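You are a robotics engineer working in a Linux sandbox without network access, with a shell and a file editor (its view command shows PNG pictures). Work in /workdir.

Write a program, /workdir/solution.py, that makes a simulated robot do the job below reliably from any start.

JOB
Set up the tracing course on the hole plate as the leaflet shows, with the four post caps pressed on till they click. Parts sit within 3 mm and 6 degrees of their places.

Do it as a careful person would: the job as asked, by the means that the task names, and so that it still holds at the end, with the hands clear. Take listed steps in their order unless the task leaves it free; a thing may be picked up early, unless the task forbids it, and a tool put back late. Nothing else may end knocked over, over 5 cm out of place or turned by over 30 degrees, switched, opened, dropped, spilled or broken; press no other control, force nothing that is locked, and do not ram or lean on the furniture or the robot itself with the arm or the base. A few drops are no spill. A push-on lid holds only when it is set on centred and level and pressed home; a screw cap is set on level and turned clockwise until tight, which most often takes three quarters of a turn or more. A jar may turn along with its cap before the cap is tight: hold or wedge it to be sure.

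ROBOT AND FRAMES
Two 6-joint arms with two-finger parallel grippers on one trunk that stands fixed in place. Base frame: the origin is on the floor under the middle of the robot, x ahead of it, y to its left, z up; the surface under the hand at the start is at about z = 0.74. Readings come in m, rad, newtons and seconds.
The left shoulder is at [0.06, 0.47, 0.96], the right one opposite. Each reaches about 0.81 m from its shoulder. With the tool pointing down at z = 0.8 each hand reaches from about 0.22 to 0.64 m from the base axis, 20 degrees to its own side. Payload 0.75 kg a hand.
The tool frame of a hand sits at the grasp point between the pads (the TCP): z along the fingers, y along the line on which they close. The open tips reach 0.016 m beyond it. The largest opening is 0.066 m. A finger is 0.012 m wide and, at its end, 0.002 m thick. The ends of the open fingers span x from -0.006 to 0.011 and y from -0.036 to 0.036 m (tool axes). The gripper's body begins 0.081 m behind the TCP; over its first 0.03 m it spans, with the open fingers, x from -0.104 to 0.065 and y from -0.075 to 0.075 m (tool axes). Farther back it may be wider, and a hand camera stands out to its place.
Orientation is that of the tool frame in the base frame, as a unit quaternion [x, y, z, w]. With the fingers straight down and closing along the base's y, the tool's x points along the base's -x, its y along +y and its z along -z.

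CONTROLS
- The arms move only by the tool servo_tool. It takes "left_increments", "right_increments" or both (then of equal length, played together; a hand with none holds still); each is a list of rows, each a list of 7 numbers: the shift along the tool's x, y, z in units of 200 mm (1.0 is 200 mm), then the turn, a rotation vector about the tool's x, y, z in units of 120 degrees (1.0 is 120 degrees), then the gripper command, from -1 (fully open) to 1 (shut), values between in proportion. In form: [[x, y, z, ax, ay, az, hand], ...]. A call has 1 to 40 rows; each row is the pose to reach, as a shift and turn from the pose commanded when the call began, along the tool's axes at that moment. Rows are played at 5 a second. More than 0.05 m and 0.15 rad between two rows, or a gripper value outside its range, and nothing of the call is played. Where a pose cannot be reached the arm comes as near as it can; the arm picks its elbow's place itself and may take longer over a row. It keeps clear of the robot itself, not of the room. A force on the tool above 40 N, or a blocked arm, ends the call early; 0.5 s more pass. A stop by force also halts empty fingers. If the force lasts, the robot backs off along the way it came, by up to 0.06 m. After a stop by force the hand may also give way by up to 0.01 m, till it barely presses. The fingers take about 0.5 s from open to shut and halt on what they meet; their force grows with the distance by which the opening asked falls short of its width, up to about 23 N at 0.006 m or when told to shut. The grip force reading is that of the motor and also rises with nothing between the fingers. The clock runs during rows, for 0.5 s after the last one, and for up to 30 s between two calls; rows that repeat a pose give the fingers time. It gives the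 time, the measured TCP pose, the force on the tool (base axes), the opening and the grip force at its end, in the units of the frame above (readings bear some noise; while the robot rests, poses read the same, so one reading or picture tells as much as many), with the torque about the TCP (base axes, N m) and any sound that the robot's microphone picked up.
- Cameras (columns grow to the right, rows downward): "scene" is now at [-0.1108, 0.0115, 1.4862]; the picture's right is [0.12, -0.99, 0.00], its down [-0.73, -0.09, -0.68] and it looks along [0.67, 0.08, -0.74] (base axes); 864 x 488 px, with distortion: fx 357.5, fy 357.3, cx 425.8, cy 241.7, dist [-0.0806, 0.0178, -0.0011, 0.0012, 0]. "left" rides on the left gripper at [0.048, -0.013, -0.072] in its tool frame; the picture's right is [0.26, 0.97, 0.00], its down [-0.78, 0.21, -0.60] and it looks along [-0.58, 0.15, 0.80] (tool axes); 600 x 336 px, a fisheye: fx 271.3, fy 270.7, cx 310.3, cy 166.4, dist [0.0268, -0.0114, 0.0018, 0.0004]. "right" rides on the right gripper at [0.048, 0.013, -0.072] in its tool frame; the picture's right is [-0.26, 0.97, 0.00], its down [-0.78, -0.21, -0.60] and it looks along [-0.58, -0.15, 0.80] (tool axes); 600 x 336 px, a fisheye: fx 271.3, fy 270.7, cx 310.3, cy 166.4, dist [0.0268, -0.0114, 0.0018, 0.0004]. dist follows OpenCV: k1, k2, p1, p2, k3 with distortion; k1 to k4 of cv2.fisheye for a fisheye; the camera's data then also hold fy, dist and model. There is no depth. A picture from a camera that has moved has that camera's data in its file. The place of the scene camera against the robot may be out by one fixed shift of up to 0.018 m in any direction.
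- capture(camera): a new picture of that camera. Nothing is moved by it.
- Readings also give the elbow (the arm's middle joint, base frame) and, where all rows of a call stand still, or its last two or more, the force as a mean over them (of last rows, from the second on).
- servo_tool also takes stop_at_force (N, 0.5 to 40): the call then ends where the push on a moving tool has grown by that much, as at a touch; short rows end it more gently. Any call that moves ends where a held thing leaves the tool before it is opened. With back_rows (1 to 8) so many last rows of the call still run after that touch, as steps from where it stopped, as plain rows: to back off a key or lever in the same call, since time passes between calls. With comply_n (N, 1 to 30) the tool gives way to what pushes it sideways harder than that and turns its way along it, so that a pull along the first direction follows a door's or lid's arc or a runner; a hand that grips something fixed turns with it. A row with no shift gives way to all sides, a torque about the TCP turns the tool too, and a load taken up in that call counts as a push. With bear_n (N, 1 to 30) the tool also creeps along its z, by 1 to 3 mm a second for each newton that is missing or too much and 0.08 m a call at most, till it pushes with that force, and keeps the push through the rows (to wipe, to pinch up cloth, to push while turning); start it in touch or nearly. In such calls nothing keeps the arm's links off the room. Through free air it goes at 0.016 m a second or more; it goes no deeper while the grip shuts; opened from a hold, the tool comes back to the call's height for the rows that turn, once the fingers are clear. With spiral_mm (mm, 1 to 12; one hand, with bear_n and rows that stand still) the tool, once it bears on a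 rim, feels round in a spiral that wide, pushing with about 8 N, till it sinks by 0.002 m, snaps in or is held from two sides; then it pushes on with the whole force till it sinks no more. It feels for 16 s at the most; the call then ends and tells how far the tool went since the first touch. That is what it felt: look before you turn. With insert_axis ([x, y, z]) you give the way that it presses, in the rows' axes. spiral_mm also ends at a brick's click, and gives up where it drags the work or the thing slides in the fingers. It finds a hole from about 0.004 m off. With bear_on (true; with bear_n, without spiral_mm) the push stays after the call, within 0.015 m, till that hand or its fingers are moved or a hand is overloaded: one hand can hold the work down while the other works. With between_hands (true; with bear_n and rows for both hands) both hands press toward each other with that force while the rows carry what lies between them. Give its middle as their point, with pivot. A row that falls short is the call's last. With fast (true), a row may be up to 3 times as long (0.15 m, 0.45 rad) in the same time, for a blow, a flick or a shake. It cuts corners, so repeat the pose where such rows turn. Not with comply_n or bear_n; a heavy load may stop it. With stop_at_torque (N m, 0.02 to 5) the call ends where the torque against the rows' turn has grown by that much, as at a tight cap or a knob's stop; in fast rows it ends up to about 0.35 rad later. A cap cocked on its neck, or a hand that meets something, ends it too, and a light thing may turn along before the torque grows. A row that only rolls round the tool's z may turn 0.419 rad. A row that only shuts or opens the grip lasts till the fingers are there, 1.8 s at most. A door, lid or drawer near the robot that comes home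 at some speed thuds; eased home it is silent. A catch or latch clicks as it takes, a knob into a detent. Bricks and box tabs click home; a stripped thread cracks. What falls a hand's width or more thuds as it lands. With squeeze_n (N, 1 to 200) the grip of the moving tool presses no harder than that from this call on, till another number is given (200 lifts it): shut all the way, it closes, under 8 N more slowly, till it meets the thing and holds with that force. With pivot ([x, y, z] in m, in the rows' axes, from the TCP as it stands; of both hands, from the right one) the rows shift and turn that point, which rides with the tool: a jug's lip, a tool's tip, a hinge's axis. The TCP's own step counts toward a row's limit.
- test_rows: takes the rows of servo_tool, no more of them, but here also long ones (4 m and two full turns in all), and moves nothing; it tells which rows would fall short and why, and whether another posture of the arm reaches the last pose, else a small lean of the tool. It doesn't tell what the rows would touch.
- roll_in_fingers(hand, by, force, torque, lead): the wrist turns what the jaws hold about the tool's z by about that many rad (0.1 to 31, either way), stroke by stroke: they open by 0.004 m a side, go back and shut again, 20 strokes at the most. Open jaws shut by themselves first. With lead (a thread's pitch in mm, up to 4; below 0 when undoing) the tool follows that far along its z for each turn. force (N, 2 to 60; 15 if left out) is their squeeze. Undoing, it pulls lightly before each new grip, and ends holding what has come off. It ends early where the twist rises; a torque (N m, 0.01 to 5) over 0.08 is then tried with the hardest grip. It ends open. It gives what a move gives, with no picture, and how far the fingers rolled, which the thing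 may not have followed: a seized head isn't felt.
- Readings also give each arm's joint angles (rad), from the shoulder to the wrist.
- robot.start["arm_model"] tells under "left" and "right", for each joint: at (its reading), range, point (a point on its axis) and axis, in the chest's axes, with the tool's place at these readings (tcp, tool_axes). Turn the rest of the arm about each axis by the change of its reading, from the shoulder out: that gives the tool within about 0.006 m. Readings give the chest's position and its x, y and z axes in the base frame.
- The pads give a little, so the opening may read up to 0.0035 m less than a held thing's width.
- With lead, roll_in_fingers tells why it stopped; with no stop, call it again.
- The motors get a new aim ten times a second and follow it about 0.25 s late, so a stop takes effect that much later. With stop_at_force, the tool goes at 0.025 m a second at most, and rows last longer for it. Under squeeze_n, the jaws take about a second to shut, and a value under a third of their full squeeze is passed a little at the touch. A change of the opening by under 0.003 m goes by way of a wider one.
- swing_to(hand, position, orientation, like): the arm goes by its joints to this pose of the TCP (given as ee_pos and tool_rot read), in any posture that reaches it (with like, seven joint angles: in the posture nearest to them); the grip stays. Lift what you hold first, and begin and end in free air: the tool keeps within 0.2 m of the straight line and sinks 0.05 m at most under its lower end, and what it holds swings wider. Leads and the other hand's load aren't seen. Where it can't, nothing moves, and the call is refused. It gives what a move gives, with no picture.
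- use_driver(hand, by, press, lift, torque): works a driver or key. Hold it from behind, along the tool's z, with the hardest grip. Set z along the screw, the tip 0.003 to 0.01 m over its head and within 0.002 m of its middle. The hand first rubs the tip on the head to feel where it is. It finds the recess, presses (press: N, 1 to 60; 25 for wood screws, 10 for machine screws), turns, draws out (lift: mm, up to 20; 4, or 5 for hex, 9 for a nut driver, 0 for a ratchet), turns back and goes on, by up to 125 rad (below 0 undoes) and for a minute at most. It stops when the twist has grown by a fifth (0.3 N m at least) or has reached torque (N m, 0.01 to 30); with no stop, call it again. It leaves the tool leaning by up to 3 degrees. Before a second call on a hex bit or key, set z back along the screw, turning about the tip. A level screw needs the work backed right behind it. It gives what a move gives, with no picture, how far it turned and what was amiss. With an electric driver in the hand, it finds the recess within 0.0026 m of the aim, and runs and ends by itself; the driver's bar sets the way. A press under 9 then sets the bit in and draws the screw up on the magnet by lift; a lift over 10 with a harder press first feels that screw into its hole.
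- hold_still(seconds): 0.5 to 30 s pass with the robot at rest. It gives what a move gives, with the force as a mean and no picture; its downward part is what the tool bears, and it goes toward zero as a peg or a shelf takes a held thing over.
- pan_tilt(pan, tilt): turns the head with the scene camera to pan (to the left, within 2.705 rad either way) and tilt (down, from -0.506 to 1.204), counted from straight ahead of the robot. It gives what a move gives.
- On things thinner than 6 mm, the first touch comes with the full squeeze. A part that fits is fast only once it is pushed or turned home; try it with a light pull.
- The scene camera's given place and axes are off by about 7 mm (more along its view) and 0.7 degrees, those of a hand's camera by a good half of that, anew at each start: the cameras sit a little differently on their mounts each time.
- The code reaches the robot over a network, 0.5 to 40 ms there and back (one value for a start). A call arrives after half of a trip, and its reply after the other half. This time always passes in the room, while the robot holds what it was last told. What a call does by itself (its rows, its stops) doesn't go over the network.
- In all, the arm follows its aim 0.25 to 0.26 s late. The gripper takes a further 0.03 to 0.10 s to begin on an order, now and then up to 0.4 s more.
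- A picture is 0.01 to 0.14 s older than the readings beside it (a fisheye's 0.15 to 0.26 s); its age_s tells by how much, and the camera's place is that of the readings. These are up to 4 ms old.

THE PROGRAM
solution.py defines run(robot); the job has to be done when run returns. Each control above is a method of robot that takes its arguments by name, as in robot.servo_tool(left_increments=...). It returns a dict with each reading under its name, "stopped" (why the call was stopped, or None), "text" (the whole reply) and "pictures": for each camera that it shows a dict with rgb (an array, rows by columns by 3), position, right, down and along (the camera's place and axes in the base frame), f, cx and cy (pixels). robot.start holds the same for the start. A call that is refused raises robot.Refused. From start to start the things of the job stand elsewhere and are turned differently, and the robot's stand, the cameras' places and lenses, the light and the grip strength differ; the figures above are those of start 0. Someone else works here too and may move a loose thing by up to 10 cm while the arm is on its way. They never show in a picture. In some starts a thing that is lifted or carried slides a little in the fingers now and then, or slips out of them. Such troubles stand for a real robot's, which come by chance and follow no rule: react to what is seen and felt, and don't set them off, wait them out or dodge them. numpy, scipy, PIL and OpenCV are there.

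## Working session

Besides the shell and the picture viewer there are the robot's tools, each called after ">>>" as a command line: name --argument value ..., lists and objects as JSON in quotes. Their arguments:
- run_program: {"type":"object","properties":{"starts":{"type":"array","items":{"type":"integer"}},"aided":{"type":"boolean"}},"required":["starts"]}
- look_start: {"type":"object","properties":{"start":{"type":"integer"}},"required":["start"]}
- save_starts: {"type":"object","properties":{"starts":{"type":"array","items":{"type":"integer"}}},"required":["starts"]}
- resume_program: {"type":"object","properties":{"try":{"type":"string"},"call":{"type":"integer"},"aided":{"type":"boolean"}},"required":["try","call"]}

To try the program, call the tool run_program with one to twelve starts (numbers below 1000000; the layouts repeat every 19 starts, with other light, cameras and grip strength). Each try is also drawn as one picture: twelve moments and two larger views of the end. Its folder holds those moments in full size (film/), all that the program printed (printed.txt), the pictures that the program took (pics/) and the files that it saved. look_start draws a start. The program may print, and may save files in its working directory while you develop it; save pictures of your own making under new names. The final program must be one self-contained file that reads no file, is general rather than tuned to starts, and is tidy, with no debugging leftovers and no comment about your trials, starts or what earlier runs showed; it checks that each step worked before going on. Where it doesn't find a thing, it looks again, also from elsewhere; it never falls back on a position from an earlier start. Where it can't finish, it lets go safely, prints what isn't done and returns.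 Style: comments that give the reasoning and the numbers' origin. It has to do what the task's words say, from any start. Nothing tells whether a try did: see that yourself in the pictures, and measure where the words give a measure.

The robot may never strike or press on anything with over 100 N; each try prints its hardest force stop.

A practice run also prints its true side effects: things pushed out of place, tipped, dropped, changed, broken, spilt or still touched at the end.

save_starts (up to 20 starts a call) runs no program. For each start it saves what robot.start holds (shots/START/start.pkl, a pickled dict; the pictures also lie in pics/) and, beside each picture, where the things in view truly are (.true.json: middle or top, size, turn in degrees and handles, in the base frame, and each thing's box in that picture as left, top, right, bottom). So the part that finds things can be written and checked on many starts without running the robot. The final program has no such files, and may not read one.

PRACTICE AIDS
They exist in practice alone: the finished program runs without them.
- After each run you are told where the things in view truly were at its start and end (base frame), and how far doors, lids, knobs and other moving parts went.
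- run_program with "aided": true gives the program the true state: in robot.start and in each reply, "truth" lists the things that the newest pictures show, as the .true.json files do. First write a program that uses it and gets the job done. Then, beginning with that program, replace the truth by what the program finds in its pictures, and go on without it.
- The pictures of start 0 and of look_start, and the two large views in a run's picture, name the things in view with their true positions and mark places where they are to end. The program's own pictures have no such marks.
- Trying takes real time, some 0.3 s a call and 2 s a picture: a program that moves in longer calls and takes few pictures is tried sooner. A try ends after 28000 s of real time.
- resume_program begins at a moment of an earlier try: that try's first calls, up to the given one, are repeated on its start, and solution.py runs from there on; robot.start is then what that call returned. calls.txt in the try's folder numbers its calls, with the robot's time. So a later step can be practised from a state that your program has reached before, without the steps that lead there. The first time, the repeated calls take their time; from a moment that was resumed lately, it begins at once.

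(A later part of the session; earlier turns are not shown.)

```bash
cd /workdir/dev; cat src/70_search.py src/90_run.py src/35_shapes.py
```

```text
# ---------------------------------------------------------------- finding things

FOUND = 0.42        # likeness that makes a find worth going to; from afar true parts score 0.47 to 0.8
SURE = 0.55         # likeness that ends the search


def best_views(views, kind, pose, count):
    """The views that show a part at this pose best: whole and from near."""
    points = pose.to_world(kind.skin[::max(1, len(kind.skin) // 12)])
    merit = np.array([np.mean(view.shows(view.project(points))) ** 2 / np.linalg.norm(pose.p - view.pose.p)
                      for view in views])
    return [views[k] for k in np.argsort(-merit)[:count] if merit[k] > max(0.45 * merit.max(), 1.6)]


def score_grid(views, kind, pose, reach, step):
    """Level shifts within reach and a part's likeness at each, as a mean over the views.

    The views disagree by a millimetre or two, so each counts with its best score one step around.
    """
    count = int(round(reach / step))
    shifts = level_grid(*[(-count * step, (count + 0.5) * step)] * 2, 0, step)
    total, weight = 0, 0.02 if len(views) == 1 else 0.05
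    for view in views:
        score, seen = (x.reshape(shifts.shape[:2]) for x in likeness(view, kind, pose, shifts.reshape(-1, 3)))
        total = total + seen * (0.7 * cv2.dilate(score, np.ones((3, 3))) + 0.3 * score)
        weight = weight + seen
    return shifts.reshape(-1, 3), (np.zeros(shifts.shape[:2]) + total / weight).ravel()


def score_at(views, kind, pose):
    return score_grid(views, kind, pose, 0.6 * MM, 0.6 * MM)[1].max()


def play(kind, pose):
    """How far a resting part may be from a first guess: shifts and turns along its own axes."""
    if kind.family == 'contour':        # it may lie askew across the board's blocks
        return np.array([6 * MM, 6 * MM, 4 * MM, 1 * DEG, 2 * DEG, 6 * DEG])
    if abs(pose.R[2, 2]) > 0.9:
        return np.array([4 * MM, 4 * MM, 1.2 * MM, 0, 0, 0])
    vertical = np.abs(pose.R[2])
    return np.r_[(4 - 2.8 * vertical) * MM, (1 + 9 * vertical[:2]) * DEG, 0]


def refine(views, kind, pose, spread=None):
    """A part's pose fitted to the views, and its likeness there."""
    views = best_views(views, kind, pose, 3)
    if not views:
        return pose, 0.0
    reaches = (7, 5, 3, 2, 1.5) if kind.family == 'contour' else (3, 2, 1.5)
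    pose = fit_shape(views, shape_at(kind, pose), pose, play(kind, pose) if spread is None else spread, reaches)[0]
    return pose, score_at(views, kind, pose)


def resting_poses(kind, point, level, toppled):
    """The ways in which a part may stand or, if toppled, lie on a level with its middle over a point."""
    x, y = point[:2]
    if kind.family == 'contour':
        lift = 4 * MM if level == DECK_Z else 0     # halfway between the board and its 8 mm blocks
        return [] if toppled else [Pose([x, y, level + lift], rot_z(yaw)) for yaw in np.arange(0, 180, 7.5) * DEG]
    if toppled and kind is RING:                    # too flat to stay on its edge
        return []
    if not toppled:
        sunk = [PEG] if kind.pegged and level == DECK_Z else []
        return [Pose([x, y, level - depth]) for depth in sunk + [0]]
    axes = [rot_z(yaw) @ rot_y(np.pi / 2) for yaw in np.arange(0, 360, 15) * DEG]
    poses = [Pose(np.array([x, y, level + kind.width / 2]) - kind.middle * R[:, 2], R) for R in axes]
    return poses + ([Pose([x, y, level + kind.height], rot_y(np.pi))] if kind is CAP else [])


class Survey:
    """What a set of views shows of the bench. doubts are points where a closer look did not bear out a find."""

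    RANGES = (0.17, 0.76), (-0.66, 0.52)        # in x and y: all that the hands can reach
    STEP = 2.5 * MM

    def __init__(self, views, bench, doubts):
        self.views, self.bench, self.doubts = views, bench, doubts
        self.projections = {}
        empty = {hole for view in views for hole in plate_close_up(view, bench.plate)[1]}
        self.filled = bench.plate.to_world(np.delete(HOLE_POINTS, list(empty), axis=0))

    def is_filled(self, point):
        """Whether the plate's hole at this point shows as empty in none of the views."""
        return np.any(np.linalg.norm((self.filled - point)[:, :2], axis=1) < 0.01)

    def blobs(self, colour, z, smallest, agreement=0.45):
        """Patches of the level z that have a colour in most views, as their points; smallest is an area."""
        grid = level_grid(*self.RANGES, z, self.STEP)
        if z not in self.projections:
            pixels = [view.project(grid).astype(np.float32) for view in self.views]
            weights = [view.shows(at) / np.sum((grid - view.pose.p) ** 2, axis=2) for view, at in zip(self.views, pixels)]
            self.projections[z] = pixels, np.float32(weights / (np.sum(weights, axis=0) + 1))
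        share = sum(sample(view.patches(colour), at) * weight for view, at, weight in zip(self.views, *self.projections[z]))
        # The closing bridges the wire that crosses a contour's bar.
        mask = cv2.morphologyEx(np.uint8(share > agreement), cv2.MORPH_CLOSE, disc(1))
        count, labels, stats, _ = cv2.connectedComponentsWithStats(mask)
        return [grid[labels == k] for k in range(1, count) if stats[k, 4] * self.STEP ** 2 > smallest]

    def boards(self):
        found = []
        for points in self.blobs('wood', DECK_Z, 0.3 * BOARD_SIZE.prod(), 0.65):
            middle, size, angle = cv2.minAreaRect(np.float32(points[:, :2]))
            yaw = (angle + 90 * (size[1] > size[0]) + 90) % 180 - 90
            pose = Pose([*middle, DECK_Z], rot_z(yaw * DEG))
            near = [view for view in self.views if np.linalg.norm(view.pose.p - pose.p) < 0.42]
            spread = np.array([8 * MM, 8 * MM, 0, 0, 0, 3 * DEG])
            found.append(fit_shape(near, BOARD, pose, spread, (10, 8, 6, 4, 2))[0])
        return found

    def front_edge(self):
        """x of the table's front edge: the last long straight edge before the boards, else just before them."""
        decks = self.bench.decks
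        limit = min(pose.p[0] - np.abs(pose.R[0, :2]) @ size / 2 for pose, size in decks[1:] or decks) - 0.02
        grid = level_grid((self.RANGES[0][0], limit), (-0.45, 0.3), TABLE_Z, self.STEP)
        steps = np.full(grid.shape[:2], np.nan)
        for view in sorted(self.views, key=lambda view: -view.pose.p[0]):
            pixels = view.project(grid)
            grey = np.where(view.shows(pixels), np.log(sample(view.grey, pixels) + 10), np.nan)
            change = np.abs(np.roll(grey, 2, axis=0) - np.roll(grey, -2, axis=0))
            steps[2:-2] = np.where(np.isnan(change), steps, change)[2:-2]
        edges = np.nonzero(np.mean(np.nan_to_num(steps) > 0.12, axis=1) > 0.4)[0]
        return grid[edges[-1], 0, 0] if len(edges) else limit

    def leads(self, kind):
        """Places worth a closer look for this kind, as (point, level, reach, credit for being usual)."""
        leads, decks, is_bar = [], self.bench.decks, kind.family == 'contour'
        for level, z in ((TABLE_Z, 0.745 if is_bar else 0.752), (DECK_Z, 0.771)):
            for points in self.blobs(kind.colour, z, (25 * MM if is_bar else 10 * MM) ** 2):
                middle, size, _ = cv2.minAreaRect(np.float32(points[:, :2]))
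                middle = np.array([*middle, z]) if is_bar else points.mean(axis=0)
                if (0.05 < max(size) < 0.18 if is_bar else max(size) < 0.085) and (
                        on_deck(decks, middle, 0.01) if level == DECK_Z else not on_deck(decks, middle, -0.005)):
                    # A bar may be partly hidden, and a tall part's patch trails away from the camera.
                    slack = (0.142 - min(max(size), 0.142)) / 2 if is_bar else 0.3 * max(max(size) - 0.02, 0)
                    leads.append((middle, level, 0.008 + slack, -0.15 * (middle[0] < self.bench.front)))
        # Steel has no colour that gives it away, so its places on the boards are looked at in any case.
        homes = {POST: [(81, y, 0) for y in (-75, -25, 25, 75)], RING: [(-88, y, 0) for y in (-35, 35)]}.get(kind, [])
        leads += [(board.to_world(np.array(home) * MM), DECK_Z, 0.008 if kind is POST else 0.02, 0.08)
                  for board in self.bench.boards for home in homes]
        return leads + [(hole, DECK_Z, 2 * MM, 0.12) for hole in self.filled if kind.pegged]

    def find(self, kind, known, wanted):
        """Up to wanted parts of this kind apart from the known ones."""
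        found, leads = [], self.leads(kind)

        def is_new(part, others):
            return all(other.kind.shape.distance(other.pose.to_local([part.middle]))[0] > 3 * MM for other in others)

        for toppled in (False, True):
            guesses = []
            for point, level, reach, credit in leads:
                # A usual place earns its credit only for the usual way of standing there.
                poses = resting_poses(kind, point, level, toppled)[:None if credit <= 0 else int(not toppled)]
                views = best_views(self.views, kind, poses[0], 3) if poses else []
                for pose in poses if views else []:
                    shifts, scores = score_grid(views, kind, pose, reach, max(2 * MM, reach / 12))
                    guesses.append((scores.max() + credit, credit, Part(kind, pose.shifted(shifts[scores.argmax()]))))
            guesses = sorted((guess for guess in guesses if is_new(guess[2], known)), key=lambda guess: -guess[0])
            for _, credit, part in guesses[:3 * wanted + 3]:
                part.pose, score = refine(self.views, kind, part.pose)
                if score + credit > FOUND:
                    mistakes = sum(np.linalg.norm(part.middle - point) < 0.02 for point in self.doubts)
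                    found.append((score + credit - 0.1 * mistakes, part))
            chosen = []
            for score, part in sorted(found, key=lambda entry: -entry[0]):
                if is_new(part, known + [other for _, other in chosen]):
                    chosen.append((score, part))
            # A pin may look upright from afar when it lies, so that is always tried too.
            if len(chosen) >= wanted and chosen[wanted - 1][0] > SURE and kind.family != 'pin':
                break
        return [part for _, part in chosen[:wanted]]


# ---------------------------------------------------------------- the job

class Job(Lookout):
    def __init__(self, robot):
        super().__init__(robot)
        self.failed = []            # (kind, leg) of what went wrong; the planner shies away from the like

    def open_steps(self):
        done = [part.step for part in self.bench.parts] if self.bench else []
        return [step for step in COURSE if step not in done]

    def next_move(self):
        """The part, step and legs to go on with. Of like steps the farthest comes first, while there is room."""
        bench, steps = self.bench, self.open_steps()
        kind = steps[0].kind
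        steps = sorted((step for step in steps if step.kind is kind),
                       key=lambda step: -min(np.linalg.norm(bench.place(step).p - shoulder(side)) for side in SIDES))
        parts = [part for part in bench.parts if part.kind is kind and part.step is None]
        if not parts:
            raise Mishap(f'no {kind.name} is to be seen')
        parts.sort(key=lambda part: (not bench.on_plate(part.pose), np.linalg.norm(part.pose.p - bench.plate.p)))
        # One that is at its place already, though not home, stays there.
        pairs = [(part, step) for step in steps for part in parts
                 if np.linalg.norm((part.pose.p - bench.place(step).p)[:2]) < 0.012]
        cals = {side: arm.cal for side, arm in self.arms.items()}
        for part, step in pairs + [(part, steps[0]) for part in parts]:
            legs = Planner(bench, cals, part, [leg for what, leg in self.failed if what is kind]).route(bench.place(step))
            if legs:
                return part, step, legs
        raise Mishap(f'there is no way to bring the {steps[0].name}')

    def work(self):
        """Takes one part one leg further."""
        part, step, legs = self.next_move()
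        carry = Carry(self, part, legs[0], step if len(legs) == 1 else None)
        try:
            carry.run()
        except Exception:
            self.failed.append((part.kind, legs[0]))
            carry.give_up()
            raise

    def review(self):
        """A last look: a part that is missing from its place and lies elsewhere has to be put in again."""
        bench, survey = self.bench, self.survey()
        for part in [part for part in bench.parts if part.kind is not POST]:        # the caps vouch for the posts
            if refine(survey.views, part.kind, part.pose, np.repeat([1 * MM, 0], 3))[1] < SEEN:
                others = [other for other in bench.parts if other is not part]
                for stray in survey.find(part.kind, others, 1):
                    if np.linalg.norm((stray.middle - part.middle)[:2]) > 0.02:
                        part.pose, part.step = stray.pose, None
                        raise Mishap(f'the {part.kind.name} has left its place')


def run(robot):
    job = Job(robot)
    # After each mishap the bench is looked over anew, each time from slightly different places.
    shifts = itertools.cycle(np.array([(0, 0, 0), (0.03, 0.05, -0.03), (-0.03, -0.05, -0.03), (0.02, -0.1, 0.02)]))
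    futile = 0                      # mishaps since the last step that was done
    for shift in itertools.islice(shifts, 25):
        left = len(job.open_steps())
        try:
            job.use(None)
            if job.bench is None:
                job.calibrate()
            job.survey(shift)
            for _ in range(4 * len(COURSE)):
                if job.open_steps():
                    job.work()
            job.review()
            break
        except Exception as trouble:
            print('Looking again:', trouble)
        futile = futile + 1 if len(job.open_steps()) >= left else 0
        if futile == 6:
            break
    try:
        job.use(None)
    except (Mishap, robot.Refused) as trouble:
        print('The hands are not parked:', trouble)
    left = [step.name for step in job.open_steps()]
    print('Not done: ' + ', '.join(left) if left else 'The course is set up.')


# ---------------------------------------------------------------- shapes

class Shape:
    """A solid made of convex pieces, each given by its corners."""

    def __init__(self, pieces):
        self.pieces = pieces
        self.hulls = [ConvexHull(piece) for piece in pieces]
        faces = [np.unique(hull.equations.round(6), axis=0) for hull in self.hulls]
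        self.faces = np.concatenate(faces)
        self.first_faces = np.cumsum([0] + [len(some) for some in faces[:-1]])

    def skin(self, spacing):
        """Points about this far apart along all edges."""
        points = [np.concatenate(self.pieces)]
        for hull in self.hulls:
            ends = hull.points[np.concatenate([hull.simplices[:, pair] for pair in ([0, 1], [1, 2], [0, 2])])]
            shares = np.linspace(0, 1, int(2 * np.ptp(hull.points, axis=0).max() / spacing) + 2)[:, None, None]
            points.append((ends[:, 0] * (1 - shares) + ends[:, 1] * shares).reshape(-1, 3))
        points = np.concatenate(points)
        return points[np.unique(np.round(points / spacing), axis=0, return_index=True)[1]]

    def distance(self, points):
        """A lower bound of each point's distance from the solid; negative inside."""
        heights = points @ self.faces[:, :3].T + self.faces[:, 3]
        return np.maximum.reduceat(heights, self.first_faces, axis=1).min(axis=1)

    def hides(self, points, eye):
        """Whether the solid stands between each point and the eye."""
        here = points @ self.faces[:, :3].T + self.faces[:, 3] + 0.08 * MM
        rise = (eye - points) @ self.faces[:, :3].T + 1e-12
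        enters = np.maximum.reduceat(np.where(rise < 0, -here / rise, 0), self.first_faces, axis=1)
        leaves = np.minimum.reduceat(np.where(rise > 0, -here / rise, 1), self.first_faces, axis=1)
        return (np.maximum(enters, 0) < leaves).any(axis=1)


def lathe(*profiles, count=24):
    """Convex pieces of a round part, each from a profile of (radius, height) pairs in mm."""
    angles = np.linspace(0, 2 * np.pi, count, endpoint=False)
    return [np.concatenate([np.c_[r * np.cos(angles), r * np.sin(angles), np.full(count, z)] for r, z in profile]) * MM
            for profile in profiles]


def ball_profile(radius, height, count=9):
    return [(radius * np.sin(a), height - radius * np.cos(a)) for a in np.linspace(0.2, np.pi - 0.2, count)]


def slab(length, width, bottom, top, corner):
    """A box with rounded upright edges, in mm."""
    rim = [(sx * (length / 2 - corner + corner * np.cos(a)), sy * (width / 2 - corner + corner * np.sin(a)))
           for sx in (-1, 1) for sy in (-1, 1) for a in np.linspace(0, np.pi / 2, 4)]
    return np.array([(x, y, z) for x, y in rim for z in (bottom, top)]) * MM


def sections(*levels):
    """The corners of a convex piece given by rectangles (x range, y range, z) in mm."""
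    return np.array([(a, b, z) for x, y, z in levels for a in x for b in y]) * MM


# The hand in the tool's frame, from pictures that the other hand took of it.
FINGER = [sections(((0.3, 7.7), (0, 1.5), 15.4), ((-15, 14.5), (2.8, 19.5), -22)),
          sections(((-15, 18), (3, 25), -21), ((-19, 23), (3.5, 32), -29), ((-27, 28), (5, 31), -52),
                   ((-19, 19), (7, 30), -75))]
HAND_BODY = [sections(((-24, 24), (-78, 78), -73), ((-24, 24), (-78, 78), -102)),                   # rail
             sections(((20, 60), (-26, 26), -66), ((20, 65), (-26, 26), -94)),                      # camera
             sections(((-104, -85), (-27, 27), -91), ((-111, -36), (-27, 27), -114), ((-95, -36), (-27, 27), -137)),
             sections(((-40, 30), (-28, 28), -86), ((-40, 30), (-28, 28), -230))]                   # wrist
HAND_CORNERS = np.concatenate(HAND_BODY)
PAD = np.array([3.5, 0, 9.5]) * MM      # middle of the pads


def past_trunk(tool):
    """How far the hand's body would reach into the room that the robot keeps free round its trunk."""
    corners = tool.to_world(HAND_CORNERS)
    return 0.178 - np.min(corners[:, 0] + 2 * np.maximum(corners[:, 2] - 0.97, 0))


def within_reach(side, pose):
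    """The pose, moved as far as it takes to clear the trunk and to keep the elbow a little bent."""
    pose = pose.shifted([max(past_trunk(pose), 0), 0, 0])
    wrist = pose.p - HAND * pose.R[:, 2] - shoulder(side)
    beyond = np.hypot(*wrist[:2]) - np.sqrt(max(0.602 ** 2 - wrist[2] ** 2, 0))
    return pose.shifted(-max(beyond, 0) * unit(wrist * [1, 1, 0]))


def fingers(gap):
    return [(piece + [0, gap / 2, 0]) * [1, sign, 1] for piece in FINGER for sign in (-1, 1)]


def paint(view, pieces, pose):
    """The pixels that these convex pieces cover."""
    mask = np.zeros(view.grey.shape, np.uint8)
    for piece in pieces:
        corners = pose.to_world(piece)
        if view.pose.to_local(corners)[:, 2].max() > 0:
            hull = cv2.convexHull(np.clip(view.project(corners), -2000, 2000).astype(np.float32))
            cv2.fillConvexPoly(mask, np.round(hull * 16).astype(np.int32), 1, shift=4)
    return mask


def outline(view, shape, pose, spacing=3.0):
    """Points (part frame) some pixels apart along a shape's visible edges, their pixels and outward normals."""
    eye = pose.to_local(view.pose.p)
    points, tangents = [], []
    for piece in shape.pieces:
        along = unit(piece.mean(axis=0) - eye)
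        across = unit(np.cross(along, [0.3, 0.5, 0.81]))
        ahead = (piece - eye) @ np.c_[across, np.cross(along, across), along]
        flat = (ahead[:, :2] / np.maximum(ahead[:, 2:], 1e-3) * view.focal[0]).astype(np.float32)
        ring = cv2.convexHull(flat, returnPoints=False).ravel()
        ring = np.r_[ring, ring[0]]
        marks = np.r_[0, np.cumsum(np.linalg.norm(np.diff(flat[ring], axis=0), axis=1))]
        at = np.arange(spacing / 2, min(marks[-1], 3000), spacing)
        edge = np.searchsorted(marks, at) - 1
        share = ((at - marks[edge]) / (marks[edge + 1] - marks[edge]))[:, None]
        first, second = piece[ring[edge]], piece[ring[edge + 1]]
        points.append(first * (1 - share) + second * share)
        tangents.append(unit(second - first))
    points, tangents = np.concatenate(points), np.concatenate(tangents)
    visible = ~shape.hides(points, eye)
    points, tangents = points[visible], tangents[visible]
    pixels = view.project(pose.to_world(points))
    run = unit(view.project(pose.to_world(points + 0.1 * MM * tangents)) - pixels)
    return points, pixels, np.c_[run[:, 1], -run[:, 0]]
```

```bash
cd /workdir/dev; cat dlog.py; cat st.py; python3 st.py 021 | tail -40
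```

```text
# ======== development logging (not part of the final program)
import pickle, sys, time, traceback
np.set_printoptions(precision=1, suppress=True, linewidth=200)
SHOTS=[]; EVENTS=[]; JOB=[None]; NOW={}
_log=open('log.txt','w')
def L(*a): print(*a,file=_log,flush=True)
def mm(v): return (np.asarray(v)/MM).round(1)
def PP(p): return None if p is None else (p.p.copy(),p.R.copy())
def wrapm(cls,name,after):
    f=getattr(cls,name)
    def g(self,*a,**k):
        r=f(self,*a,**k); after(self,r,*a,**k); return r
    setattr(cls,name,g)
_View=View.__init__
def _vi(self,picture,pose,white=1.0): _View(self,picture,pose,white); self.pic=dict(picture,rgb=cv2.imencode('.jpg',np.asarray(picture['rgb'])[...,::-1],[1,97,cv2.IMWRITE_JPEG_SAMPLING_FACTOR,cv2.IMWRITE_JPEG_SAMPLING_FACTOR_444])[1]); self.white=white
View.__init__=_vi
def _look(a,v):
    v.n=len(SHOTS); SHOTS.append(dict(side=a.side,q=a.q,gap=a.gap,pic=v.pic,white=v.white,cam=PP(v.pose),tool=PP(a.tool),t=a.reply['t'],fits=[],tag=sys._getframe(2).f_code.co_name+':'+sys._getframe(3).f_code.co_name))
wrapm(Arm,'look',_look)
_take=Arm.take
def _t(self,reply):
    _take(self,reply)
    if reply is not self.robot.start:
        extra=[l for l in reply['text'].split('\n') if not l.startswith(('left_','right_','chest','head','t:','truth')) and 'joints allow' not in l and 'stops so far' not in l]
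        if extra: L('      >>',round(reply['t'],1),extra)
Arm.take=_t
_spot=spot
def spot(view,kind,pose,reach):
    global SEEN
    keep=SEEN; SEEN=-1; r=_spot(view,kind,pose,reach); SEEN=keep; sc=score_grid([view],kind,r,0.6*MM,0.6*MM)[1].max()
    SHOTS[view.n]['fits'].append((kind.name,PP(r),PP(pose))); L(f'    #{view.n} spot',mm(r.p-pose.p),(vec_of(r.R@pose.R.T)/DEG).round(1),'%.2f'%sc)
    return r if sc>SEEN else None
_sih=spot_in_hand
def spot_in_hand(view,tool,kind,grip,held):
    r=_sih(view,tool,kind,grip,held); d=held.inv()*r; SHOTS[view.n]['fits'].append((kind.name,PP(tool*r),PP(tool*held)))
    L(f'    #{view.n} inhand',mm(d.p),(vec_of(d.R)/DEG).round(1),'%.2f'%likeness(view,kind,tool*r,np.zeros((1,3)))[0][0],'gap',mm(NOW['c'].arm.gap)); return r
_pi=plate_in
def plate_in(view,plate,reach):
    r=_pi(view,plate,reach); L(f'    #{view.n} plate',None if r is None else (mm(r.p-plate.p)[:2],round(float(heading((plate.inv()*r).R[:,0])/DEG),2),len(hole_middles(view,view.pose,r)[0]))); return r
def _bn(c,r,view,seat): NOW['nb']=None if r is None else mm(r.p-seat.p)
wrapm(Carry,'by_neighbours',_bn)
def _si(c,r,view):
    if c.on_plate: L(f'    #{view.n} seat',mm(r.p-(c.bench.plate*c.local).p),'holes',len(hole_middles(view,view.pose,r*c.local.inv())[0]),'nb',NOW.get('nb')); SHOTS[view.n]['seat']=PP(r)
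    NOW['seat']=r
wrapm(Carry,'seat_in',_si)
TR=[]; NUDGES=[]
def _nd(a,r,goal,point,drop,force=0.0):
    m=a.miss(goal,point); TR.append('%.1f,%.1f,%.1f|%.0f'%(*(-m[:3]/MM),a.bearing()))
    NUDGES.append((a.side,sys._getframe(2).f_code.co_name,a.q,inverse(a.side,a.commanded),a.way.copy(),m,drop,force,a.reply[a.side+'_contact_force']))
wrapm(Arm,'nudge',_nd)
def _lw(a,r,goal,point,force,step):
    who=sys._getframe(2).f_code.co_name; c=NOW['c']; P=a.tool*c.held; S=NOW.get('seat',c.leg.target); G=goal*c.held
    L(f'      {who} aim',S.R.T@mm(G.p-S.p),'got',S.R.T@mm(P.p-S.p),'sink',mm(c.sink),'rot',(vec_of(S.R.T@P.R)/DEG).round(1),'F',np.array(a.reply[a.side+'_contact_force']).round().astype(int),' '.join(TR)); TR.clear()
wrapm(Arm,'lower',_lw)
def _st(a,r,goal,point,slack):
    e=a.miss(goal,point)
    if len(TR)>4 or np.hypot(*e[:2])>slack or e[2]>2*slack or np.linalg.norm(e[3:5])>1.5*DEG: L('      settle rot',-e[3:]/DEG,' '.join(TR))
    TR.clear()
wrapm(Arm,'settle',_st)
def _ci(c,r,lookout,part,leg,step=None):
    NOW['c']=c; NOW.pop('seat',None); a=c.arm; q=lambda P:(inverse(leg.side,P*leg.grip.pose)/DEG).round().astype(int)
    L(f"t={a.reply['t']:.0f} {step.name if step else 'stage '+part.kind.name} {leg.side} tilt {leg.grip.tilt/DEG:.0f} pad",mm(leg.grip.pad),'cost %.1f'%(leg.cost-LEG_COST),'from',mm(leg.source.p).round().astype(int),'to',mm(leg.target.p).round().astype(int),'q',q(leg.source),q(leg.target),'open',mm(leg.openings))
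wrapm(Carry,'__init__',_ci)
_fs=fit_shape
def fit_shape(views,shape,start,*a,**k):
    r=_fs(views,shape,start,*a,**k)
    if sys._getframe(1).f_code.co_name=='inspect':
        c=NOW['c']; v=views[0]; SHOTS[v.n]['fits'].append((c.kind.name,PP(r[0]),PP(NOW['seat'])))
        L(f'    #{v.n} check',mm(r[0].p-NOW['seat'].p),(vec_of(r[0].R@NOW['seat'].R.T)/DEG).round(1),'%.2f'%score_grid([v],c.kind,r[0],0.6*MM,0.6*MM)[1].max())
    return r
_rf=refine
def refine(views,kind,pose,spread=None):
    r=_rf(views,kind,pose,spread)
    if sys._getframe(1).f_code.co_name=='review': L('    review',kind.name,'%.2f'%r[1])
    return r
_print=print
def print(*a,**k):
    if a and a[0]=='Looking again:' and not isinstance(a[1],Mishap): L(traceback.format_exc())
    _print(*a,**k)
def _sv(j,r,*a):
    b=j.bench; L('survey #%d'%len(SHOTS),'plate',mm(b.plate.p),round(heading(b.plate.R[:,0])/DEG,1),'front %.3f back %.3f'%(b.front,b.back),'boards',[(mm(x.p[:2]).tolist(),round(float(heading(x.R[:,0])/DEG))) for x in b.boards])
    L('   ','; '.join('%s %s%s'%(p.kind.name[:6],mm(p.pose.p).round().astype(int).tolist(),'' if is_upright(p.pose) else 'L') for p in b.parts if p.step is None))
    EVENTS.append(dict(n=len(SHOTS),plate=PP(b.plate),boards=[PP(x) for x in b.boards],front=b.front,parts=[(p.kind.name,PP(p.pose),p.step and COURSE.index(p.step)) for p in b.parts]))
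wrapm(Lookout,'survey',_sv)
def _cal(j,r):
    for s,a in j.arms.items(): L(s,a.cal.x[:6]/DEG,mm(a.cal.x[6:9]),a.cal.x[9:]/DEG)
wrapm(Lookout,'calibrate',_cal)
wrapm(Lookout,'__init__',lambda j,r,robot: JOB.__setitem__(0,j))
_mi=Mishap.__init__
def _m(self,*a): _mi(self,*a); L('!! MISHAP',*a)
Mishap.__init__=_m
_run=run
def run(robot):
    t0=time.time()
    try: _run(robot)
    except BaseException: L(traceback.format_exc()); print(traceback.format_exc()[-400:])
    finally:
        j=JOB[0]; L('end t=%.0f real %.0f cpu %.0f'%(max(a.reply['t'] for a in j.arms.values()),time.time()-t0,time.process_time()))
        pickle.dump(dict(shots=SHOTS,events=EVENTS,nudges=NUDGES,cal={s:a.cal.x for s,a in j.arms.items()}),open('out.pkl','wb'))
import sys,glob,re,collections
C=collections.defaultdict(list)
for f in sorted(sum([glob.glob(f'/workdir/runs/{a}_*/log.txt') for a in sys.argv[1:]],[])):
    cur=None
    for l in open(f):
        m=re.match(r't=\d+ (stage )?(\w+).*?(left|right) tilt (-?\d+) pad \[(.*?)\]',l)
        if m:
            k=m[2]; pad=[float(x) for x in m[5].split()]
            if k in('zigzag','wave','arch'): k='wire' if pad[2]>20 else 'bar'
            elif k in('start','finish','gauge','teach'): k='pin'
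            cur=[0,'?']; C[k].append(cur)
        elif cur is not None:
            if 'thread aim' in l: cur[0]+=1
            if 'press aim' in l: cur[1]=''
            if 'MISHAP' in l: cur[1]='!'; cur=None
for k,v in C.items(): print(k,sorted(collections.Counter(f'{a}{b}' for a,b in v if a).items()))
pin [('1', 42), ('2', 4), ('4', 1)]
post [('1', 42), ('2', 7)]
bar [('1', 12), ('1!', 1), ('2', 1), ('2!', 1), ('3', 2), ('7!', 1)]
ring [('1', 11), ('1!', 1), ('10!', 1)]
cap [('1', 19), ('1!', 1)]
wire [('1', 3), ('2', 1), ('2!', 1), ('3', 1), ('3!', 1), ('4', 1), ('5', 1)]
```

```bash
cd /workdir/dev; cat src/30_plate.py; cat rv.py; cat mock.py
```

```text
# ---------------------------------------------------------------- the hole plate
# Plate frame: origin in the middle of its top, x from column A to F, y from row 1 to 4.
# The holes are 40 mm apart and the orange name bar lies along row 1.

HOLES = {column + row: np.array([(i - 2.5) * 0.04, (j - 1.5) * 0.04, 0.0])
         for i, column in enumerate('ABCDEF') for j, row in enumerate('1234')}
HOLE_POINTS = np.array(list(HOLES.values()))
NAME_BAR = level_grid((-0.05, 0.051), (-0.084, -0.073), 5 * MM, 5 * MM).reshape(-1, 3)


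def spot_darkness(grey, radius):
    """How much darker (0 to 1) each pixel is than its surroundings, for spots under that radius."""
    around = cv2.morphologyEx(grey, cv2.MORPH_CLOSE, disc(radius))
    return (around - grey) / (around + 10)


def find_plate(view):
    """The plate in a picture of the whole bench, by its pattern of holes; None if not seen."""
    step = 2 * MM
    grid = level_grid((0.15, 0.85), (-0.45, 0.45), DECK_Z, step)
    dark = spot_darkness(sample(view.grey, view.project(grid)), 5)
    spots = np.clip(cv2.GaussianBlur(dark, (0, 0), 1.5) - cv2.GaussianBlur(dark, (0, 0), 5), -0.1, 0.1)
    best = (-np.inf, None, None)
    for yaw in np.arange(0, 180, 2) * DEG:
        pattern = np.zeros((141, 141), np.float32)
        cells = np.round((HOLE_POINTS @ rot_z(yaw).T)[:, :2] / step).astype(int) + 70
        pattern[cells[:, 0], cells[:, 1]] = 1 / len(cells)
        score = cv2.filter2D(spots, -1, pattern, borderType=cv2.BORDER_CONSTANT)
        at = np.unravel_index(score.argmax(), score.shape)
        if score[at] > best[0]:
            best = (score[at], grid[at], yaw)
    if best[0] < 0.035:
        return None
    return Pose(best[1], rot_z(best[2]))


def right_way_round(views, plate):
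    """The holes look the same from both sides; the name bar tells which row is the first."""
    plates = [plate * Pose(R=rot_z(turn)) for turn in (0, np.pi)]
    orange = [sum(sample(view.colour('orange'), view.project(way.to_world(NAME_BAR))).sum() for view in views)
              for way in plates]
    return plates[int(np.argmax(orange))]


def dark_spots(view):
    """Middles of the small round dark patches: candidates for holes."""
    grey = cv2.GaussianBlur(view.grey, (0, 0), 0.7)
    mask = (spot_darkness(grey, 18 if view.fisheye else 4) > 0.28) & (view.free > 0)
    _, _, stats, middles = cv2.connectedComponentsWithStats(mask.astype(np.uint8))
    area, box = stats[:, 4], stats[:, 2] * stats[:, 3]
    return middles[(area > 3) & (area < 1200) & (area > 0.5 * box)]


def camera_from_points(view, start, points, pixels, shift=0.03, turn=0.1):
    """The camera's pose that puts the points on the pixels, kept near start where they leave it open."""
    spread = np.repeat([shift, turn], 3)

    def residuals(x):
        return np.r_[(view.project(points, start.nudged(x * spread)) - pixels).ravel() / 0.3, x]

    return start.nudged(least_squares(residuals, np.zeros(6), loss='soft_l1', max_nfev=25).x * spread)


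def hole_middles(view, camera, plate):
    """Indices of the holes that show as whole rings near their expected places, and their pixels."""
    angles = np.linspace(0, 2 * np.pi, 24, endpoint=False)
    spokes = np.c_[np.cos(angles), np.sin(angles), 0 * angles]
    radii = np.linspace(2 * MM, 8 * MM, 31)
    circle = np.c_[spokes[:, :2], np.ones(len(spokes))]
    pixels = view.project(plate.to_world(HOLE_POINTS[:, None, None] + spokes[:, None] * radii[:, None]), camera)
    greys = sample(view.grey, pixels, cv2.INTER_CUBIC)
    found, middles = [], []
    for k in np.nonzero(view.shows(pixels).all(axis=(1, 2)))[0]:
        rise = np.maximum(np.diff(greys[k], axis=1), 0) ** 2
        edge = rise @ ((radii[1:] + radii[:-1]) / 2) / (rise.sum(axis=1) + 1e-9)
        fit = np.linalg.lstsq(circle, edge, rcond=None)[0]
        is_dark = np.mean(greys[k][:, :5]) < 0.8 * np.percentile(greys[k][:, -3:], 20)
        if is_dark and np.std(circle @ fit - edge) < 0.35 * MM and abs(fit[2] - 4.6 * MM) < 0.8 * MM:
            found.append(k)
            middles.append(HOLE_POINTS[k] + [fit[0], fit[1], 0])
    return np.array(found, int), view.project(plate.to_world(np.reshape(middles, (-1, 3))), camera)


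def match_holes(view, plate, reach):
    """The plate's holes in a picture, if they lie within reach of where they are expected.

    Returns their indices, their pixels and the camera's pose that they imply, or None.
    """
    spots = dark_spots(view)
    if len(spots) < 4:
        return None
    holes = plate.to_world(HOLE_POINTS)
    flat = view.on_level(spots, DECK_Z)
    shifts = (flat[:, None] - holes[None]).reshape(-1, 3)
    shifts = shifts[np.linalg.norm(shifts, axis=1) < reach]
    # Every pairing of a spot with a hole proposes a shift; the best supported ones are tried out.
    votes = np.exp(-np.sum((shifts[:, None] - shifts[None]) ** 2, axis=2) / (5 * MM) ** 2).sum(axis=1)
    best, tried = None, []
    for shift in shifts[np.argsort(-votes)]:
        if len(tried) == 6:
            break
        if any(np.linalg.norm(shift - other) < 15 * MM for other in tried):
            continue
        tried.append(shift)
        camera = view.pose.shifted(-shift)
        for limit in (8 * MM, 8 * MM, 4 * MM, 2 * MM):
            gaps = np.linalg.norm(view.project(holes, camera)[:, None] - spots[None], axis=2)
            near = gaps.min(axis=1) < limit * view.focal[0] / np.linalg.norm(holes - camera.p, axis=1) + 0.5
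            if near.sum() < 4:
                break
            camera = camera_from_points(view, camera, holes[near], spots[gaps.argmin(axis=1)][near])
        else:
            if best is None or near.sum() > best[0]:
                best = (near.sum(), camera)
    if best is None:
        return None
    camera = best[1]
    # The pattern repeats, so it may have been matched a row or column off: count the spots on it.
    cells = plate.to_local(camera.to_world(view.pose.to_local(flat)))[:, :2] / 0.04 + [2.5, 1.5]
    cells = np.round(cells[np.abs(cells - np.round(cells)).max(axis=1) < 0.08])
    steps = sorted(np.ndindex(5, 5), key=lambda step: np.abs(np.subtract(step, 2)).sum())
    counts = [np.all((cells + step - 2 >= 0) & (cells + step - 2 <= [5, 3]), axis=1).sum() for step in steps]
    if max(counts) > counts[0] + 1:
        camera = camera.shifted(plate.R[:, :2] @ np.subtract(steps[int(np.argmax(counts))], 2) * 0.04)
    for _ in range(2):
        found, pixels = hole_middles(view, camera, plate)
        if len(found) < 4:
            return None
        camera = camera_from_points(view, view.pose, holes[found], pixels)
    good = np.linalg.norm(view.project(holes[found], camera) - pixels, axis=1) < 0.8
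    return (found[good], pixels[good], camera) if good.sum() >= 4 else None


def plate_through(view, plate, holes, pixels, shift, turn):
    """The plate, lying level, that has these holes on these pixels; shift and turn say how far it may be from plate."""
    model = plate.to_world(HOLE_POINTS[holes])
    gaps = (view.on_level(pixels, DECK_Z) - model)[:, :2]
    middle = model.mean(axis=0)
    swirl = np.cross(UP, model - middle)[:, :2]
    noise = (0.3 * MM) ** 2
    angle = np.sum(swirl * gaps) / (np.sum(swirl ** 2) + noise / turn ** 2)
    move = np.r_[gaps.sum(axis=0) / (len(gaps) + noise / shift ** 2), 0]
    return Pose(middle + move, rot_z(angle)) * Pose(-middle) * plate


def plate_in(view, plate, reach):
    """The plate where a hand's picture shows it; None if it is not within reach of plate.

    Two holes just where they are expected are proof enough; else at least four must be matched.
    """
    found, pixels = hole_middles(view, view.pose, plate)
    for _ in range(2):
        if len(found) >= 2:
            seen = plate_through(view, plate, found, pixels, 3 * MM, 1 * DEG)
            found, pixels = hole_middles(view, view.pose, seen)
    if len(found) >= 2:
        seen = plate_through(view, plate, found, pixels, 3 * MM, 1 * DEG)
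        if np.median(np.linalg.norm(view.on_level(pixels, DECK_Z) - seen.to_world(HOLE_POINTS[found]), axis=1)) < 0.8 * MM:
            return seen
    match = match_holes(view, plate, reach)
    if match is None:
        return None
    for _ in range(2):
        plate = plate_through(view, plate, match[0], match[1], reach, 10 * DEG)
    return plate


def plate_close_up(view, plate):
    """The plate as this very picture has it, and the holes that show; play in the gears allows a little."""
    camera = view.pose
    for _ in range(2):
        found, pixels = hole_middles(view, camera, plate)
        if len(found):
            camera = camera_from_points(view, view.pose, plate.to_world(HOLE_POINTS[found]), pixels, 1.2 * MM, 0.2 * DEG)
    return view.pose * camera.inv() * plate, found
from lib import *
KINDS={k.name:k for k in (START_CONE,FINISH_CONE,BALL,TEACH,ZIGZAG,WAVE,ARCH,POST,RING,CAP)}
def loadrun(name):
    return pickle.load(open((glob.glob(f'/workdir/runs/{name}/out.pkl')+glob.glob(f'/workdir/runs/{name}*/out.pkl'))[0],'rb'))
def mkview(s):
    pic=dict(s['pic'],rgb=cv2.imdecode(s['pic']['rgb'],1)[...,::-1]); v=View(pic,Pose(*s['cam']),s['white'])
    v.free[cv2.dilate(paint(v,fingers(s['gap']),Pose(*s['tool'])),disc(4))>0]=0; return v
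def draw(d,n,plate=None,crop=None,sc=1):
    s=d['shots'][n]; v=mkview(s); im=np.clip(v.rgb[...,::-1]*1.1,0,255).astype(np.uint8)
    if sc!=1: im=cv2.resize(im,None,fx=sc,fy=sc,interpolation=cv2.INTER_CUBIC)
    im=np.ascontiguousarray(im); P=lambda p:tuple(((p+0.5)*sc-0.5).round().astype(int).tolist())
    for k,new,old in s['fits']:
        for p in outline(v,shape_at(KINDS[k],Pose(*new)),Pose(*new),6/sc)[1]: cv2.circle(im,P(p),1 if sc>1 else 0,(255,0,255),-1)
    if plate is not None:
        for p in v.project(plate.to_world(HOLE_POINTS)): cv2.circle(im,P(p),1,(0,255,0),-1)
    if crop: im=im[crop[1]*sc:crop[3]*sc,crop[0]*sc:crop[2]*sc]
    return lab(im,f"{n} {s['tag']}")
if __name__=='__main__':
    d=loadrun(sys.argv[1]); ns=[int(a) for a in sys.argv[2:] if a.isdigit()]
    pl=lambda n:Pose(*([e for e in d['events'] if e['n']<=n] or d['events'])[-1]['plate']) if 'p' in sys.argv and d['events'] else None
    if 'z' in sys.argv: show_grid([draw(d,n,pl(n),(170,20,430,300),2) for n in ns],3)
    else: show_grid([draw(d,n,pl(n),(40,0,560,336)) for n in ns],3)
# kinematic smoke test of the whole program (no vision, no contacts)
import sys,pickle,os,random
os.chdir('/tmp'); sys.path.insert(0,'/workdir/dev')
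from tb import truth_bench,loadpic
import tb,glob
G={}; exec(compile(''.join(open(f).read() for f in sorted(glob.glob('/workdir/dev/src/*.py'))),'sol','exec'),G)
globals().update({k:v for k,v in G.items() if not k.startswith('__')})
S=int(sys.argv[1]); FAIL=float(sys.argv[2]) if len(sys.argv)>2 else 0
start=pickle.load(open(f'/workdir/shots/{S}/start.pkl','rb'))
class R:
    class Refused(Exception): pass
    def __init__(s):
        s.start=start; s.t=0; s.c={k:Pose(start[k+'_ee_pos'],Rotation.from_quat(start[k+'_tool_rot']).as_matrix()) for k in SIDES}; s.g={k:0.066 for k in SIDES}; s.n=0
    def rep(s,text=''):
        r=dict(t=s.t,stopped=None,text=text); s.n+=1
        for k in SIDES:
            q=inverse(k,s.c[k]); a=G['JOB'][0].arms[k]; q=q+a.lag(q,a.way); p=forward(k,q); c=G['NOW'].get('c')
            r.update({k+'_ee_pos':p.p,k+'_tool_rot':Rotation.from_matrix(p.R).as_quat(),k+'_joint angles':np.insert(q,2,0),k+'_opening':s.g[k] if s.g[k]>0 else c.grip.width-0.001,k+'_contact_force':[0,0,0]})
            if c and c.kind is CAP and c.held and c.arm.side==k and c.step and np.linalg.norm((p*c.held).p-c.leg.target.p)<0.003: r['text']='heard: snap'
        return r
    def servo_tool(s,**k):
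        (n,rows),=k.items(); side=n.split('_')[0]; base=s.c[side]; assert len(rows)<=40
        for r in rows:
            r=np.array(r); new=base*Pose(r[:3]*0.2,rot_vec(r[3:6]*120*DEG)); d=s.c[side].inv()*new
            assert np.linalg.norm(d.p)<=0.05 and np.linalg.norm(vec_of(d.R))<=0.15
            s.c[side]=new; s.g[side]=(1-r[6])*0.033
        s.t+=0.5+0.2*len(rows); return s.rep()
    def swing_to(s,hand,position,orientation,like): s.c[hand]=Pose(position,Rotation.from_quat(orientation).as_matrix()); s.t+=2; return s.rep()
    def hold_still(s,seconds): s.t+=seconds; return s.rep()
    def capture(s,camera): return dict(pictures={camera:start['pictures'][camera]})
    def pan_tilt(s,**k): return s.rep()
G['spot']=lambda v,k,p,r:p
G['spot_in_hand']=lambda v,t,k,g,h:h
G['plate_in']=lambda v,p,r:None if random.random()<FAIL else p
G['plate_close_up']=lambda v,p:(p,[1,2,3])
G['fit_shape']=lambda v,s,p,*a,**k:(p,0.2 if FAIL else 0.5)
G['likeness']=lambda v,k,p,sh:(np.full(len(sh),0.7),np.ones(len(sh)))
def cal(j):
    b=truth_bench(S); j.bench=Bench(Pose(b.plate.p,b.plate.R)); j.bench.boards=[Pose(x.p,x.R) for x in b.boards]; j.bench.front=b.front
    K={k.name:k for k in (START_CONE,FINISH_CONE,BALL,TEACH,ZIGZAG,WAVE,ARCH,POST,RING,CAP)}
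    j.bench.parts=[Part(K[p.kind.name],Pose(p.pose.p,p.pose.R)) for p in b.parts]; j.bench.complete()
Lookout.calibrate=cal
Lookout.survey=lambda j,shift=np.zeros(3): Survey(j.sweep(shift),j.bench,[])
exec(compile(open('/workdir/dev/dlog.py').read(),'dlog','exec'),G)
r=R(); G['run'](r); print('calls',r.n,'t',r.t)
```

```bash
cd /workdir/runs; for s in 21 36; do echo == $s; grep -n "zigzag\|wave\|arch" 021_start$s/log.txt | head -8; done; awk '/^t=.*(zigzag|wave|arch)/{p=1} p' 021_start21/log.txt | cut -c1-260 | head -70
```

```text
== 21
8:    arch c [478, 273, 768]; wave c [533, 275, 767]; zigzag [422, 271, 769]; start  [637, -178, 740]; finish [338, -175, 740]; gauge  [647, -114, 740]; teach  [427, -401, 740]; cap [414, -352, 761]; cap [412, -202, 762]; cap [413, -302, 762]; cap [413, -252, 762]; ring [353, 304, 762]; ring [355, 234, 761]; post [574, -300, 746]; post [573, -249, 746]; post [571, -199, 748]; post [573, -348, 748]
117:t=391 zigzag contour at B4-E4 left tilt 50 pad [-10.    0.    1.5] cost 2.8 from [422 271 769] to [544   2 792] q [ 45  54  72 -32  94 148] [ 31  68  39  53  61 -88] open [36. 36.]
130:!! MISHAP the zigzag contour does not sit in the fingers as it should
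137:    arch c [478, 273, 768]; wave c [532, 275, 769]; zigzag [424, 271, 769]; cap [414, -352, 761]; cap [412, -202, 762]; cap [414, -301, 761]; cap [412, -251, 762]; ring [353, 304, 762]; ring [356, 234, 761]
144:    arch c [478, 273, 768]; wave c [532, 275, 768]; zigzag [424, 271, 768]; cap [414, -352, 761]; cap [412, -202, 762]; cap [413, -301, 762]; cap [412, -252, 762]; ring [353, 303, 762]; ring [356, 233, 761]
151:    arch c [477, 273, 769]; wave c [533, 275, 767]; zigzag [424, 270, 770]; cap [414, -352, 761]; cap [412, -202, 762]; cap [413, -302, 761]; cap [412, -252, 762]; ring [353, 303, 762]; ring [356, 233, 762]; post [354, 233, 748]
160:    arch c [478, 273, 768]; wave c [533, 275, 767]; zigzag [426, 271, 766]; cap [414, -352, 761]; cap [412, -202, 761]; cap [414, -302, 762]; cap [413, -252, 761]; ring [353, 304, 762]; ring [356, 234, 761]; post [349, 305, 748]
169:    arch c [478, 273, 768]; wave c [532, 276, 769]; zigzag [423, 271, 770]; cap [414, -352, 761]; cap [412, -202, 761]; cap [414, -302, 761]; cap [413, -251, 762]; ring [353, 304, 761]; ring [356, 234, 761]
== 36
8:    arch c [510, 210, 770]; wave c [565, 209, 770]; zigzag [455, 212, 769]; start  [305, -19, 741]; finish [634, -357, 740]; gauge  [544, -473, 740]; teach  [300, -310, 739]; cap [370, -400, 761]; cap [370, -350, 761]; cap [371, -300, 761]; cap [371, -250, 762]; ring [386, 179, 762]; ring [388, 249, 761]; post [530, -252, 748]; post [530, -302, 748]; post [530, -402, 747]; post [531, -352, 747]
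110:t=196 stage zigzag contour left tilt 5 pad [ 0.  0. 61.] cost 1.3 from [455 212 769] to [305 100 740] q [ 32  30  90   5  57 -63] [ 55  29 100   4  48 -37] open [19. 19.]
116:t=487 zigzag contour at B4-E4 right tilt 30 pad [ 0.  0. 61.] cost 1.2 from [306 100 740] to [559 -64 792] q [ 63  47  70  20  37 -41] [ 32  54  45  26  63 -59] open [19. 19.]
133:t=523 wave contour at B1-E1 left tilt 25 pad [-10.    0.    1.5] cost 1.2 from [565 209 770] to [440 -49 792] q [ 18  50  68  29  57 -89] [ 47  59  45  22  61 -59] open [36. 36.]
166:!! MISHAP the wave contour does not sit in the fingers as it should
173:    arch c [510, 210, 770]; wave c [566, 210, 770]; cap [370, -401, 761]; cap [371, -349, 761]; cap [370, -300, 761]; cap [371, -250, 761]; ring [386, 179, 762]; ring [388, 249, 762]
180:    arch c [509, 211, 769]; wave c [565, 209, 770]; cap [370, -400, 761]; cap [370, -349, 762]; cap [371, -300, 762]; cap [371, -249, 761]; ring [386, 179, 762]; ring [388, 249, 762]; post [447, 256, 762]
189:    arch c [510, 211, 769]; wave c [566, 209, 769]; cap [369, -400, 761]; cap [370, -350, 761]; cap [370, -300, 761]; cap [372, -250, 761]; ring [385, 180, 762]; ring [387, 249, 762]; post [381, 184, 748]
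t=391 zigzag contour at B4-E4 left tilt 50 pad [-10.    0.    1.5] cost 2.8 from [422 271 769] to [544   2 792] q [ 45  54  72 -32  94 148] [ 31  68  39  53  61 -88] open [36. 36.]
    #77 spot [-0.4  2.3 -0.7] [-0.1  1.  -0.3] 0.64
    #78 spot [-0.7  0.3  0.8] [-0.   0.   0.2] 0.54
    #79 inhand [-2.4 -0.   0.9] [-0.1 -0.2  0.3] 0.74 gap 21.3
    #79 plate (array([-0.1,  0.2]), 0.24, 5)
    #80 inhand [-0.1  0.   0. ] [0. 0. 0.] 0.75 gap 21.3
    #80 seat [-0.7 -0.1  0. ] holes 5 nb [ 0.3 -0.5 -0.1]
      thread aim [ 0.  0. 22.] got [ 0.3 -0.5 20. ] sink 28.0 rot [-0.  -0.3 -0.1] F [-2  1  5] 0.1,-0.2,6.1|1 0.9,-1.0,3.8|2 -0.5,-0.2,-2.0|1
    #81 inhand [-0.7  0.9 -0.6] [0.4 8.7 1.2] 0.75 gap 21.3
    #82 inhand [ 0.  -0.1 -0.1] [-0.   0.2 -0.1] 0.77 gap 21.3
    #82 seat [-0.6 -0.3  0.2] holes 3 nb [-0.1 -1.  -0.6]
      thread aim [-0.9  1.2 22. ] got [-0.8  0.8 20.8] sink 28.0 rot [ 0.5 -0.2  0. ] F [-12   6   5] 0.1,-0.4,5.3|1 -0.4,-0.0,-1.2|-0
    #83 inhand [ 1.9  1.1 -0.1] [0.3 8.7 0.4] 0.51 gap 21.3
!! MISHAP the zigzag contour does not sit in the fingers as it should
      put_back aim [-254.8 -153.   -25.4] got [-254.  -152.7  -12.6] sink 28.0 rot [   1.     1.2 -170.9] F [-11  10  15] 0.1,-0.6,12.9|2 0.2,-0.8,12.8|7
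    #89 plate (array([ 0.9, -0.2]), -0.24, 8)
    #88 plate (array([ 1., -0.]), -0.08, 7)
    #90 plate (array([ 0.9, -0.2]), -0.23, 8)
    #97 plate (array([ 1.1, -1. ]), -0.21, 4)
survey #100 plate [484.8   9.8 762. ] -97.0 front 0.285 back 0.619 boards [([441.4, 272.7], 2), ([492.8, -275.2], 1)]
    arch c [478, 273, 768]; wave c [532, 275, 769]; zigzag [424, 271, 769]; cap [414, -352, 761]; cap [412, -202, 762]; cap [414, -301, 761]; cap [412, -251, 762]; ring [353, 304, 762]; ring [356, 234, 761]
!! MISHAP no post is to be seen
    #104 plate (array([-0.5, -0.5]), 0.07, 10)
    #105 plate (array([-0.1, -0.2]), 0.12, 12)
    #106 plate (array([ 0.6, -0.3]), 0.0, 8)
    #107 plate (array([ 1.1, -0.1]), 0.04, 5)
survey #116 plate [484.3   9.2 762. ] -96.9 front 0.288 back 0.619 boards [([441.6, 271.5], 2), ([492.3, -275.6], 1)]
    arch c [478, 273, 768]; wave c [532, 275, 768]; zigzag [424, 271, 768]; cap [414, -352, 761]; cap [412, -202, 762]; cap [413, -301, 762]; cap [412, -252, 762]; ring [353, 303, 762]; ring [356, 233, 761]
!! MISHAP no post is to be seen
    #120 plate None
    #121 plate (array([0.2, 0.1]), 0.03, 11)
    #122 plate (array([0.8, 0.5]), 0.0, 12)
    #123 plate (array([1.8, 0.8]), 0.0, 9)
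survey #132 plate [484.5   9.3 762. ] -96.9 front 0.288 back 0.619 boards [([441.9, 271.6], 2), ([492.4, -275.6], 1)]
    arch c [477, 273, 769]; wave c [533, 275, 767]; zigzag [424, 270, 770]; cap [414, -352, 761]; cap [412, -202, 762]; cap [413, -302, 761]; cap [412, -252, 762]; ring [353, 303, 762]; ring [356, 233, 762]; post [354, 233, 748]
t=740 post at E4 left tilt 35 pad [ 0.  0. 38.] cost 2.1 from [354 233 748] to [537 -58 748] q [ 56  30 110 -40  58 134] [48 68 34 -1 43  2] open [32. 32.]
    #132 spot [ 0.5 -2.   0.1] [0. 0. 0.] 0.24
!! MISHAP the post is not where it was
    #137 plate (array([0.2, 0.3]), 0.11, 8)
    #138 plate (array([0.7, 0.3]), -0.02, 13)
    #139 plate (array([0.9, 0.2]), -0.03, 8)
    #140 plate (array([1.7, 0.3]), -0.07, 2)
survey #149 plate [484.7   9.6 762. ] -96.8 front 0.288 back 0.619 boards [([441.8, 272.1], 2), ([492.5, -275.2], 1)]
    arch c [478, 273, 768]; wave c [533, 275, 767]; zigzag [426, 271, 766]; cap [414, -352, 761]; cap [412, -202, 761]; cap [414, -302, 762]; cap [413, -252, 761]; ring [353, 304, 762]; ring [356, 234, 761]; post [349, 305, 748]
t=816 stage post left tilt 15 pad [ 0.  0. 33.] cost 0.3 from [349 305 748] to [437 116 748] q [ 30  13 136   0  17   0] [44 37 90 -3 38  9] open [32. 32.]
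    #149 spot [ 0.4 -0.  -0. ] [0. 0. 0.] 0.28
!! MISHAP the post is not where it was
    #155 plate (array([0.4, 0.3]), -0.11, 6)
    #154 plate (array([0.1, 0.5]), -0.11, 8)
    #156 plate (array([-0.2,  0.2]), -0.21, 8)
    #163 plate (array([ 0.3, -1. ]), -0.15, 4)
survey #166 plate [485.1   9.9 762. ] -96.9 front 0.285 back 0.619 boards [([441.5, 273.0], 2), ([492.8, -275.4], 1)]
    arch c [478, 273, 768]; wave c [532, 276, 769]; zigzag [423, 271, 770]; cap [414, -352, 761]; cap [412, -202, 761]; cap [414, -302, 761]; cap [413, -251, 762]; ring [353, 304, 761]; ring [356, 234, 761]
!! MISHAP no post is to be seen
    #170 plate (array([-0.4, -0.6]), 0.09, 10)
    #171 plate (array([-0.6, -0.2]), 0.01, 12)
    #172 plate (array([ 0.4, -0.4]), -0.01, 8)
    #173 plate (array([ 1.2, -0.2]), -0.02, 5)
survey #182 plate [484.7   9.3 762. ] -96.8 front 0.288 back 0.711 boards [([441.6, 271.4], 2), ([492.3, -275.8], 1)]
    arch c [478, 273, 768]; wave c [532, 275, 768]; zigzag [424, 271, 768]; cap [414, -352, 761]; cap [412, -202, 762]; cap [413, -302, 762]; cap [412, -252, 762]; ring [353, 303, 762]; ring [356, 233, 761]; post [713, 448, 749]L
t=958 stage post left tilt 50 pad [ 0.  0. 33.] cost 1.4 from [713 448 749] to [413 -83 748] q [-11  60  60  48  47  91] [ 70  64  50 -57  55  93] open [32. 32.]
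    #182 spot [5.9 3.7 0.1] [ 0.   0.  -1.9] 0.32
!! MISHAP the post is not where it was
end t=1013 real 1463 cpu 133
```

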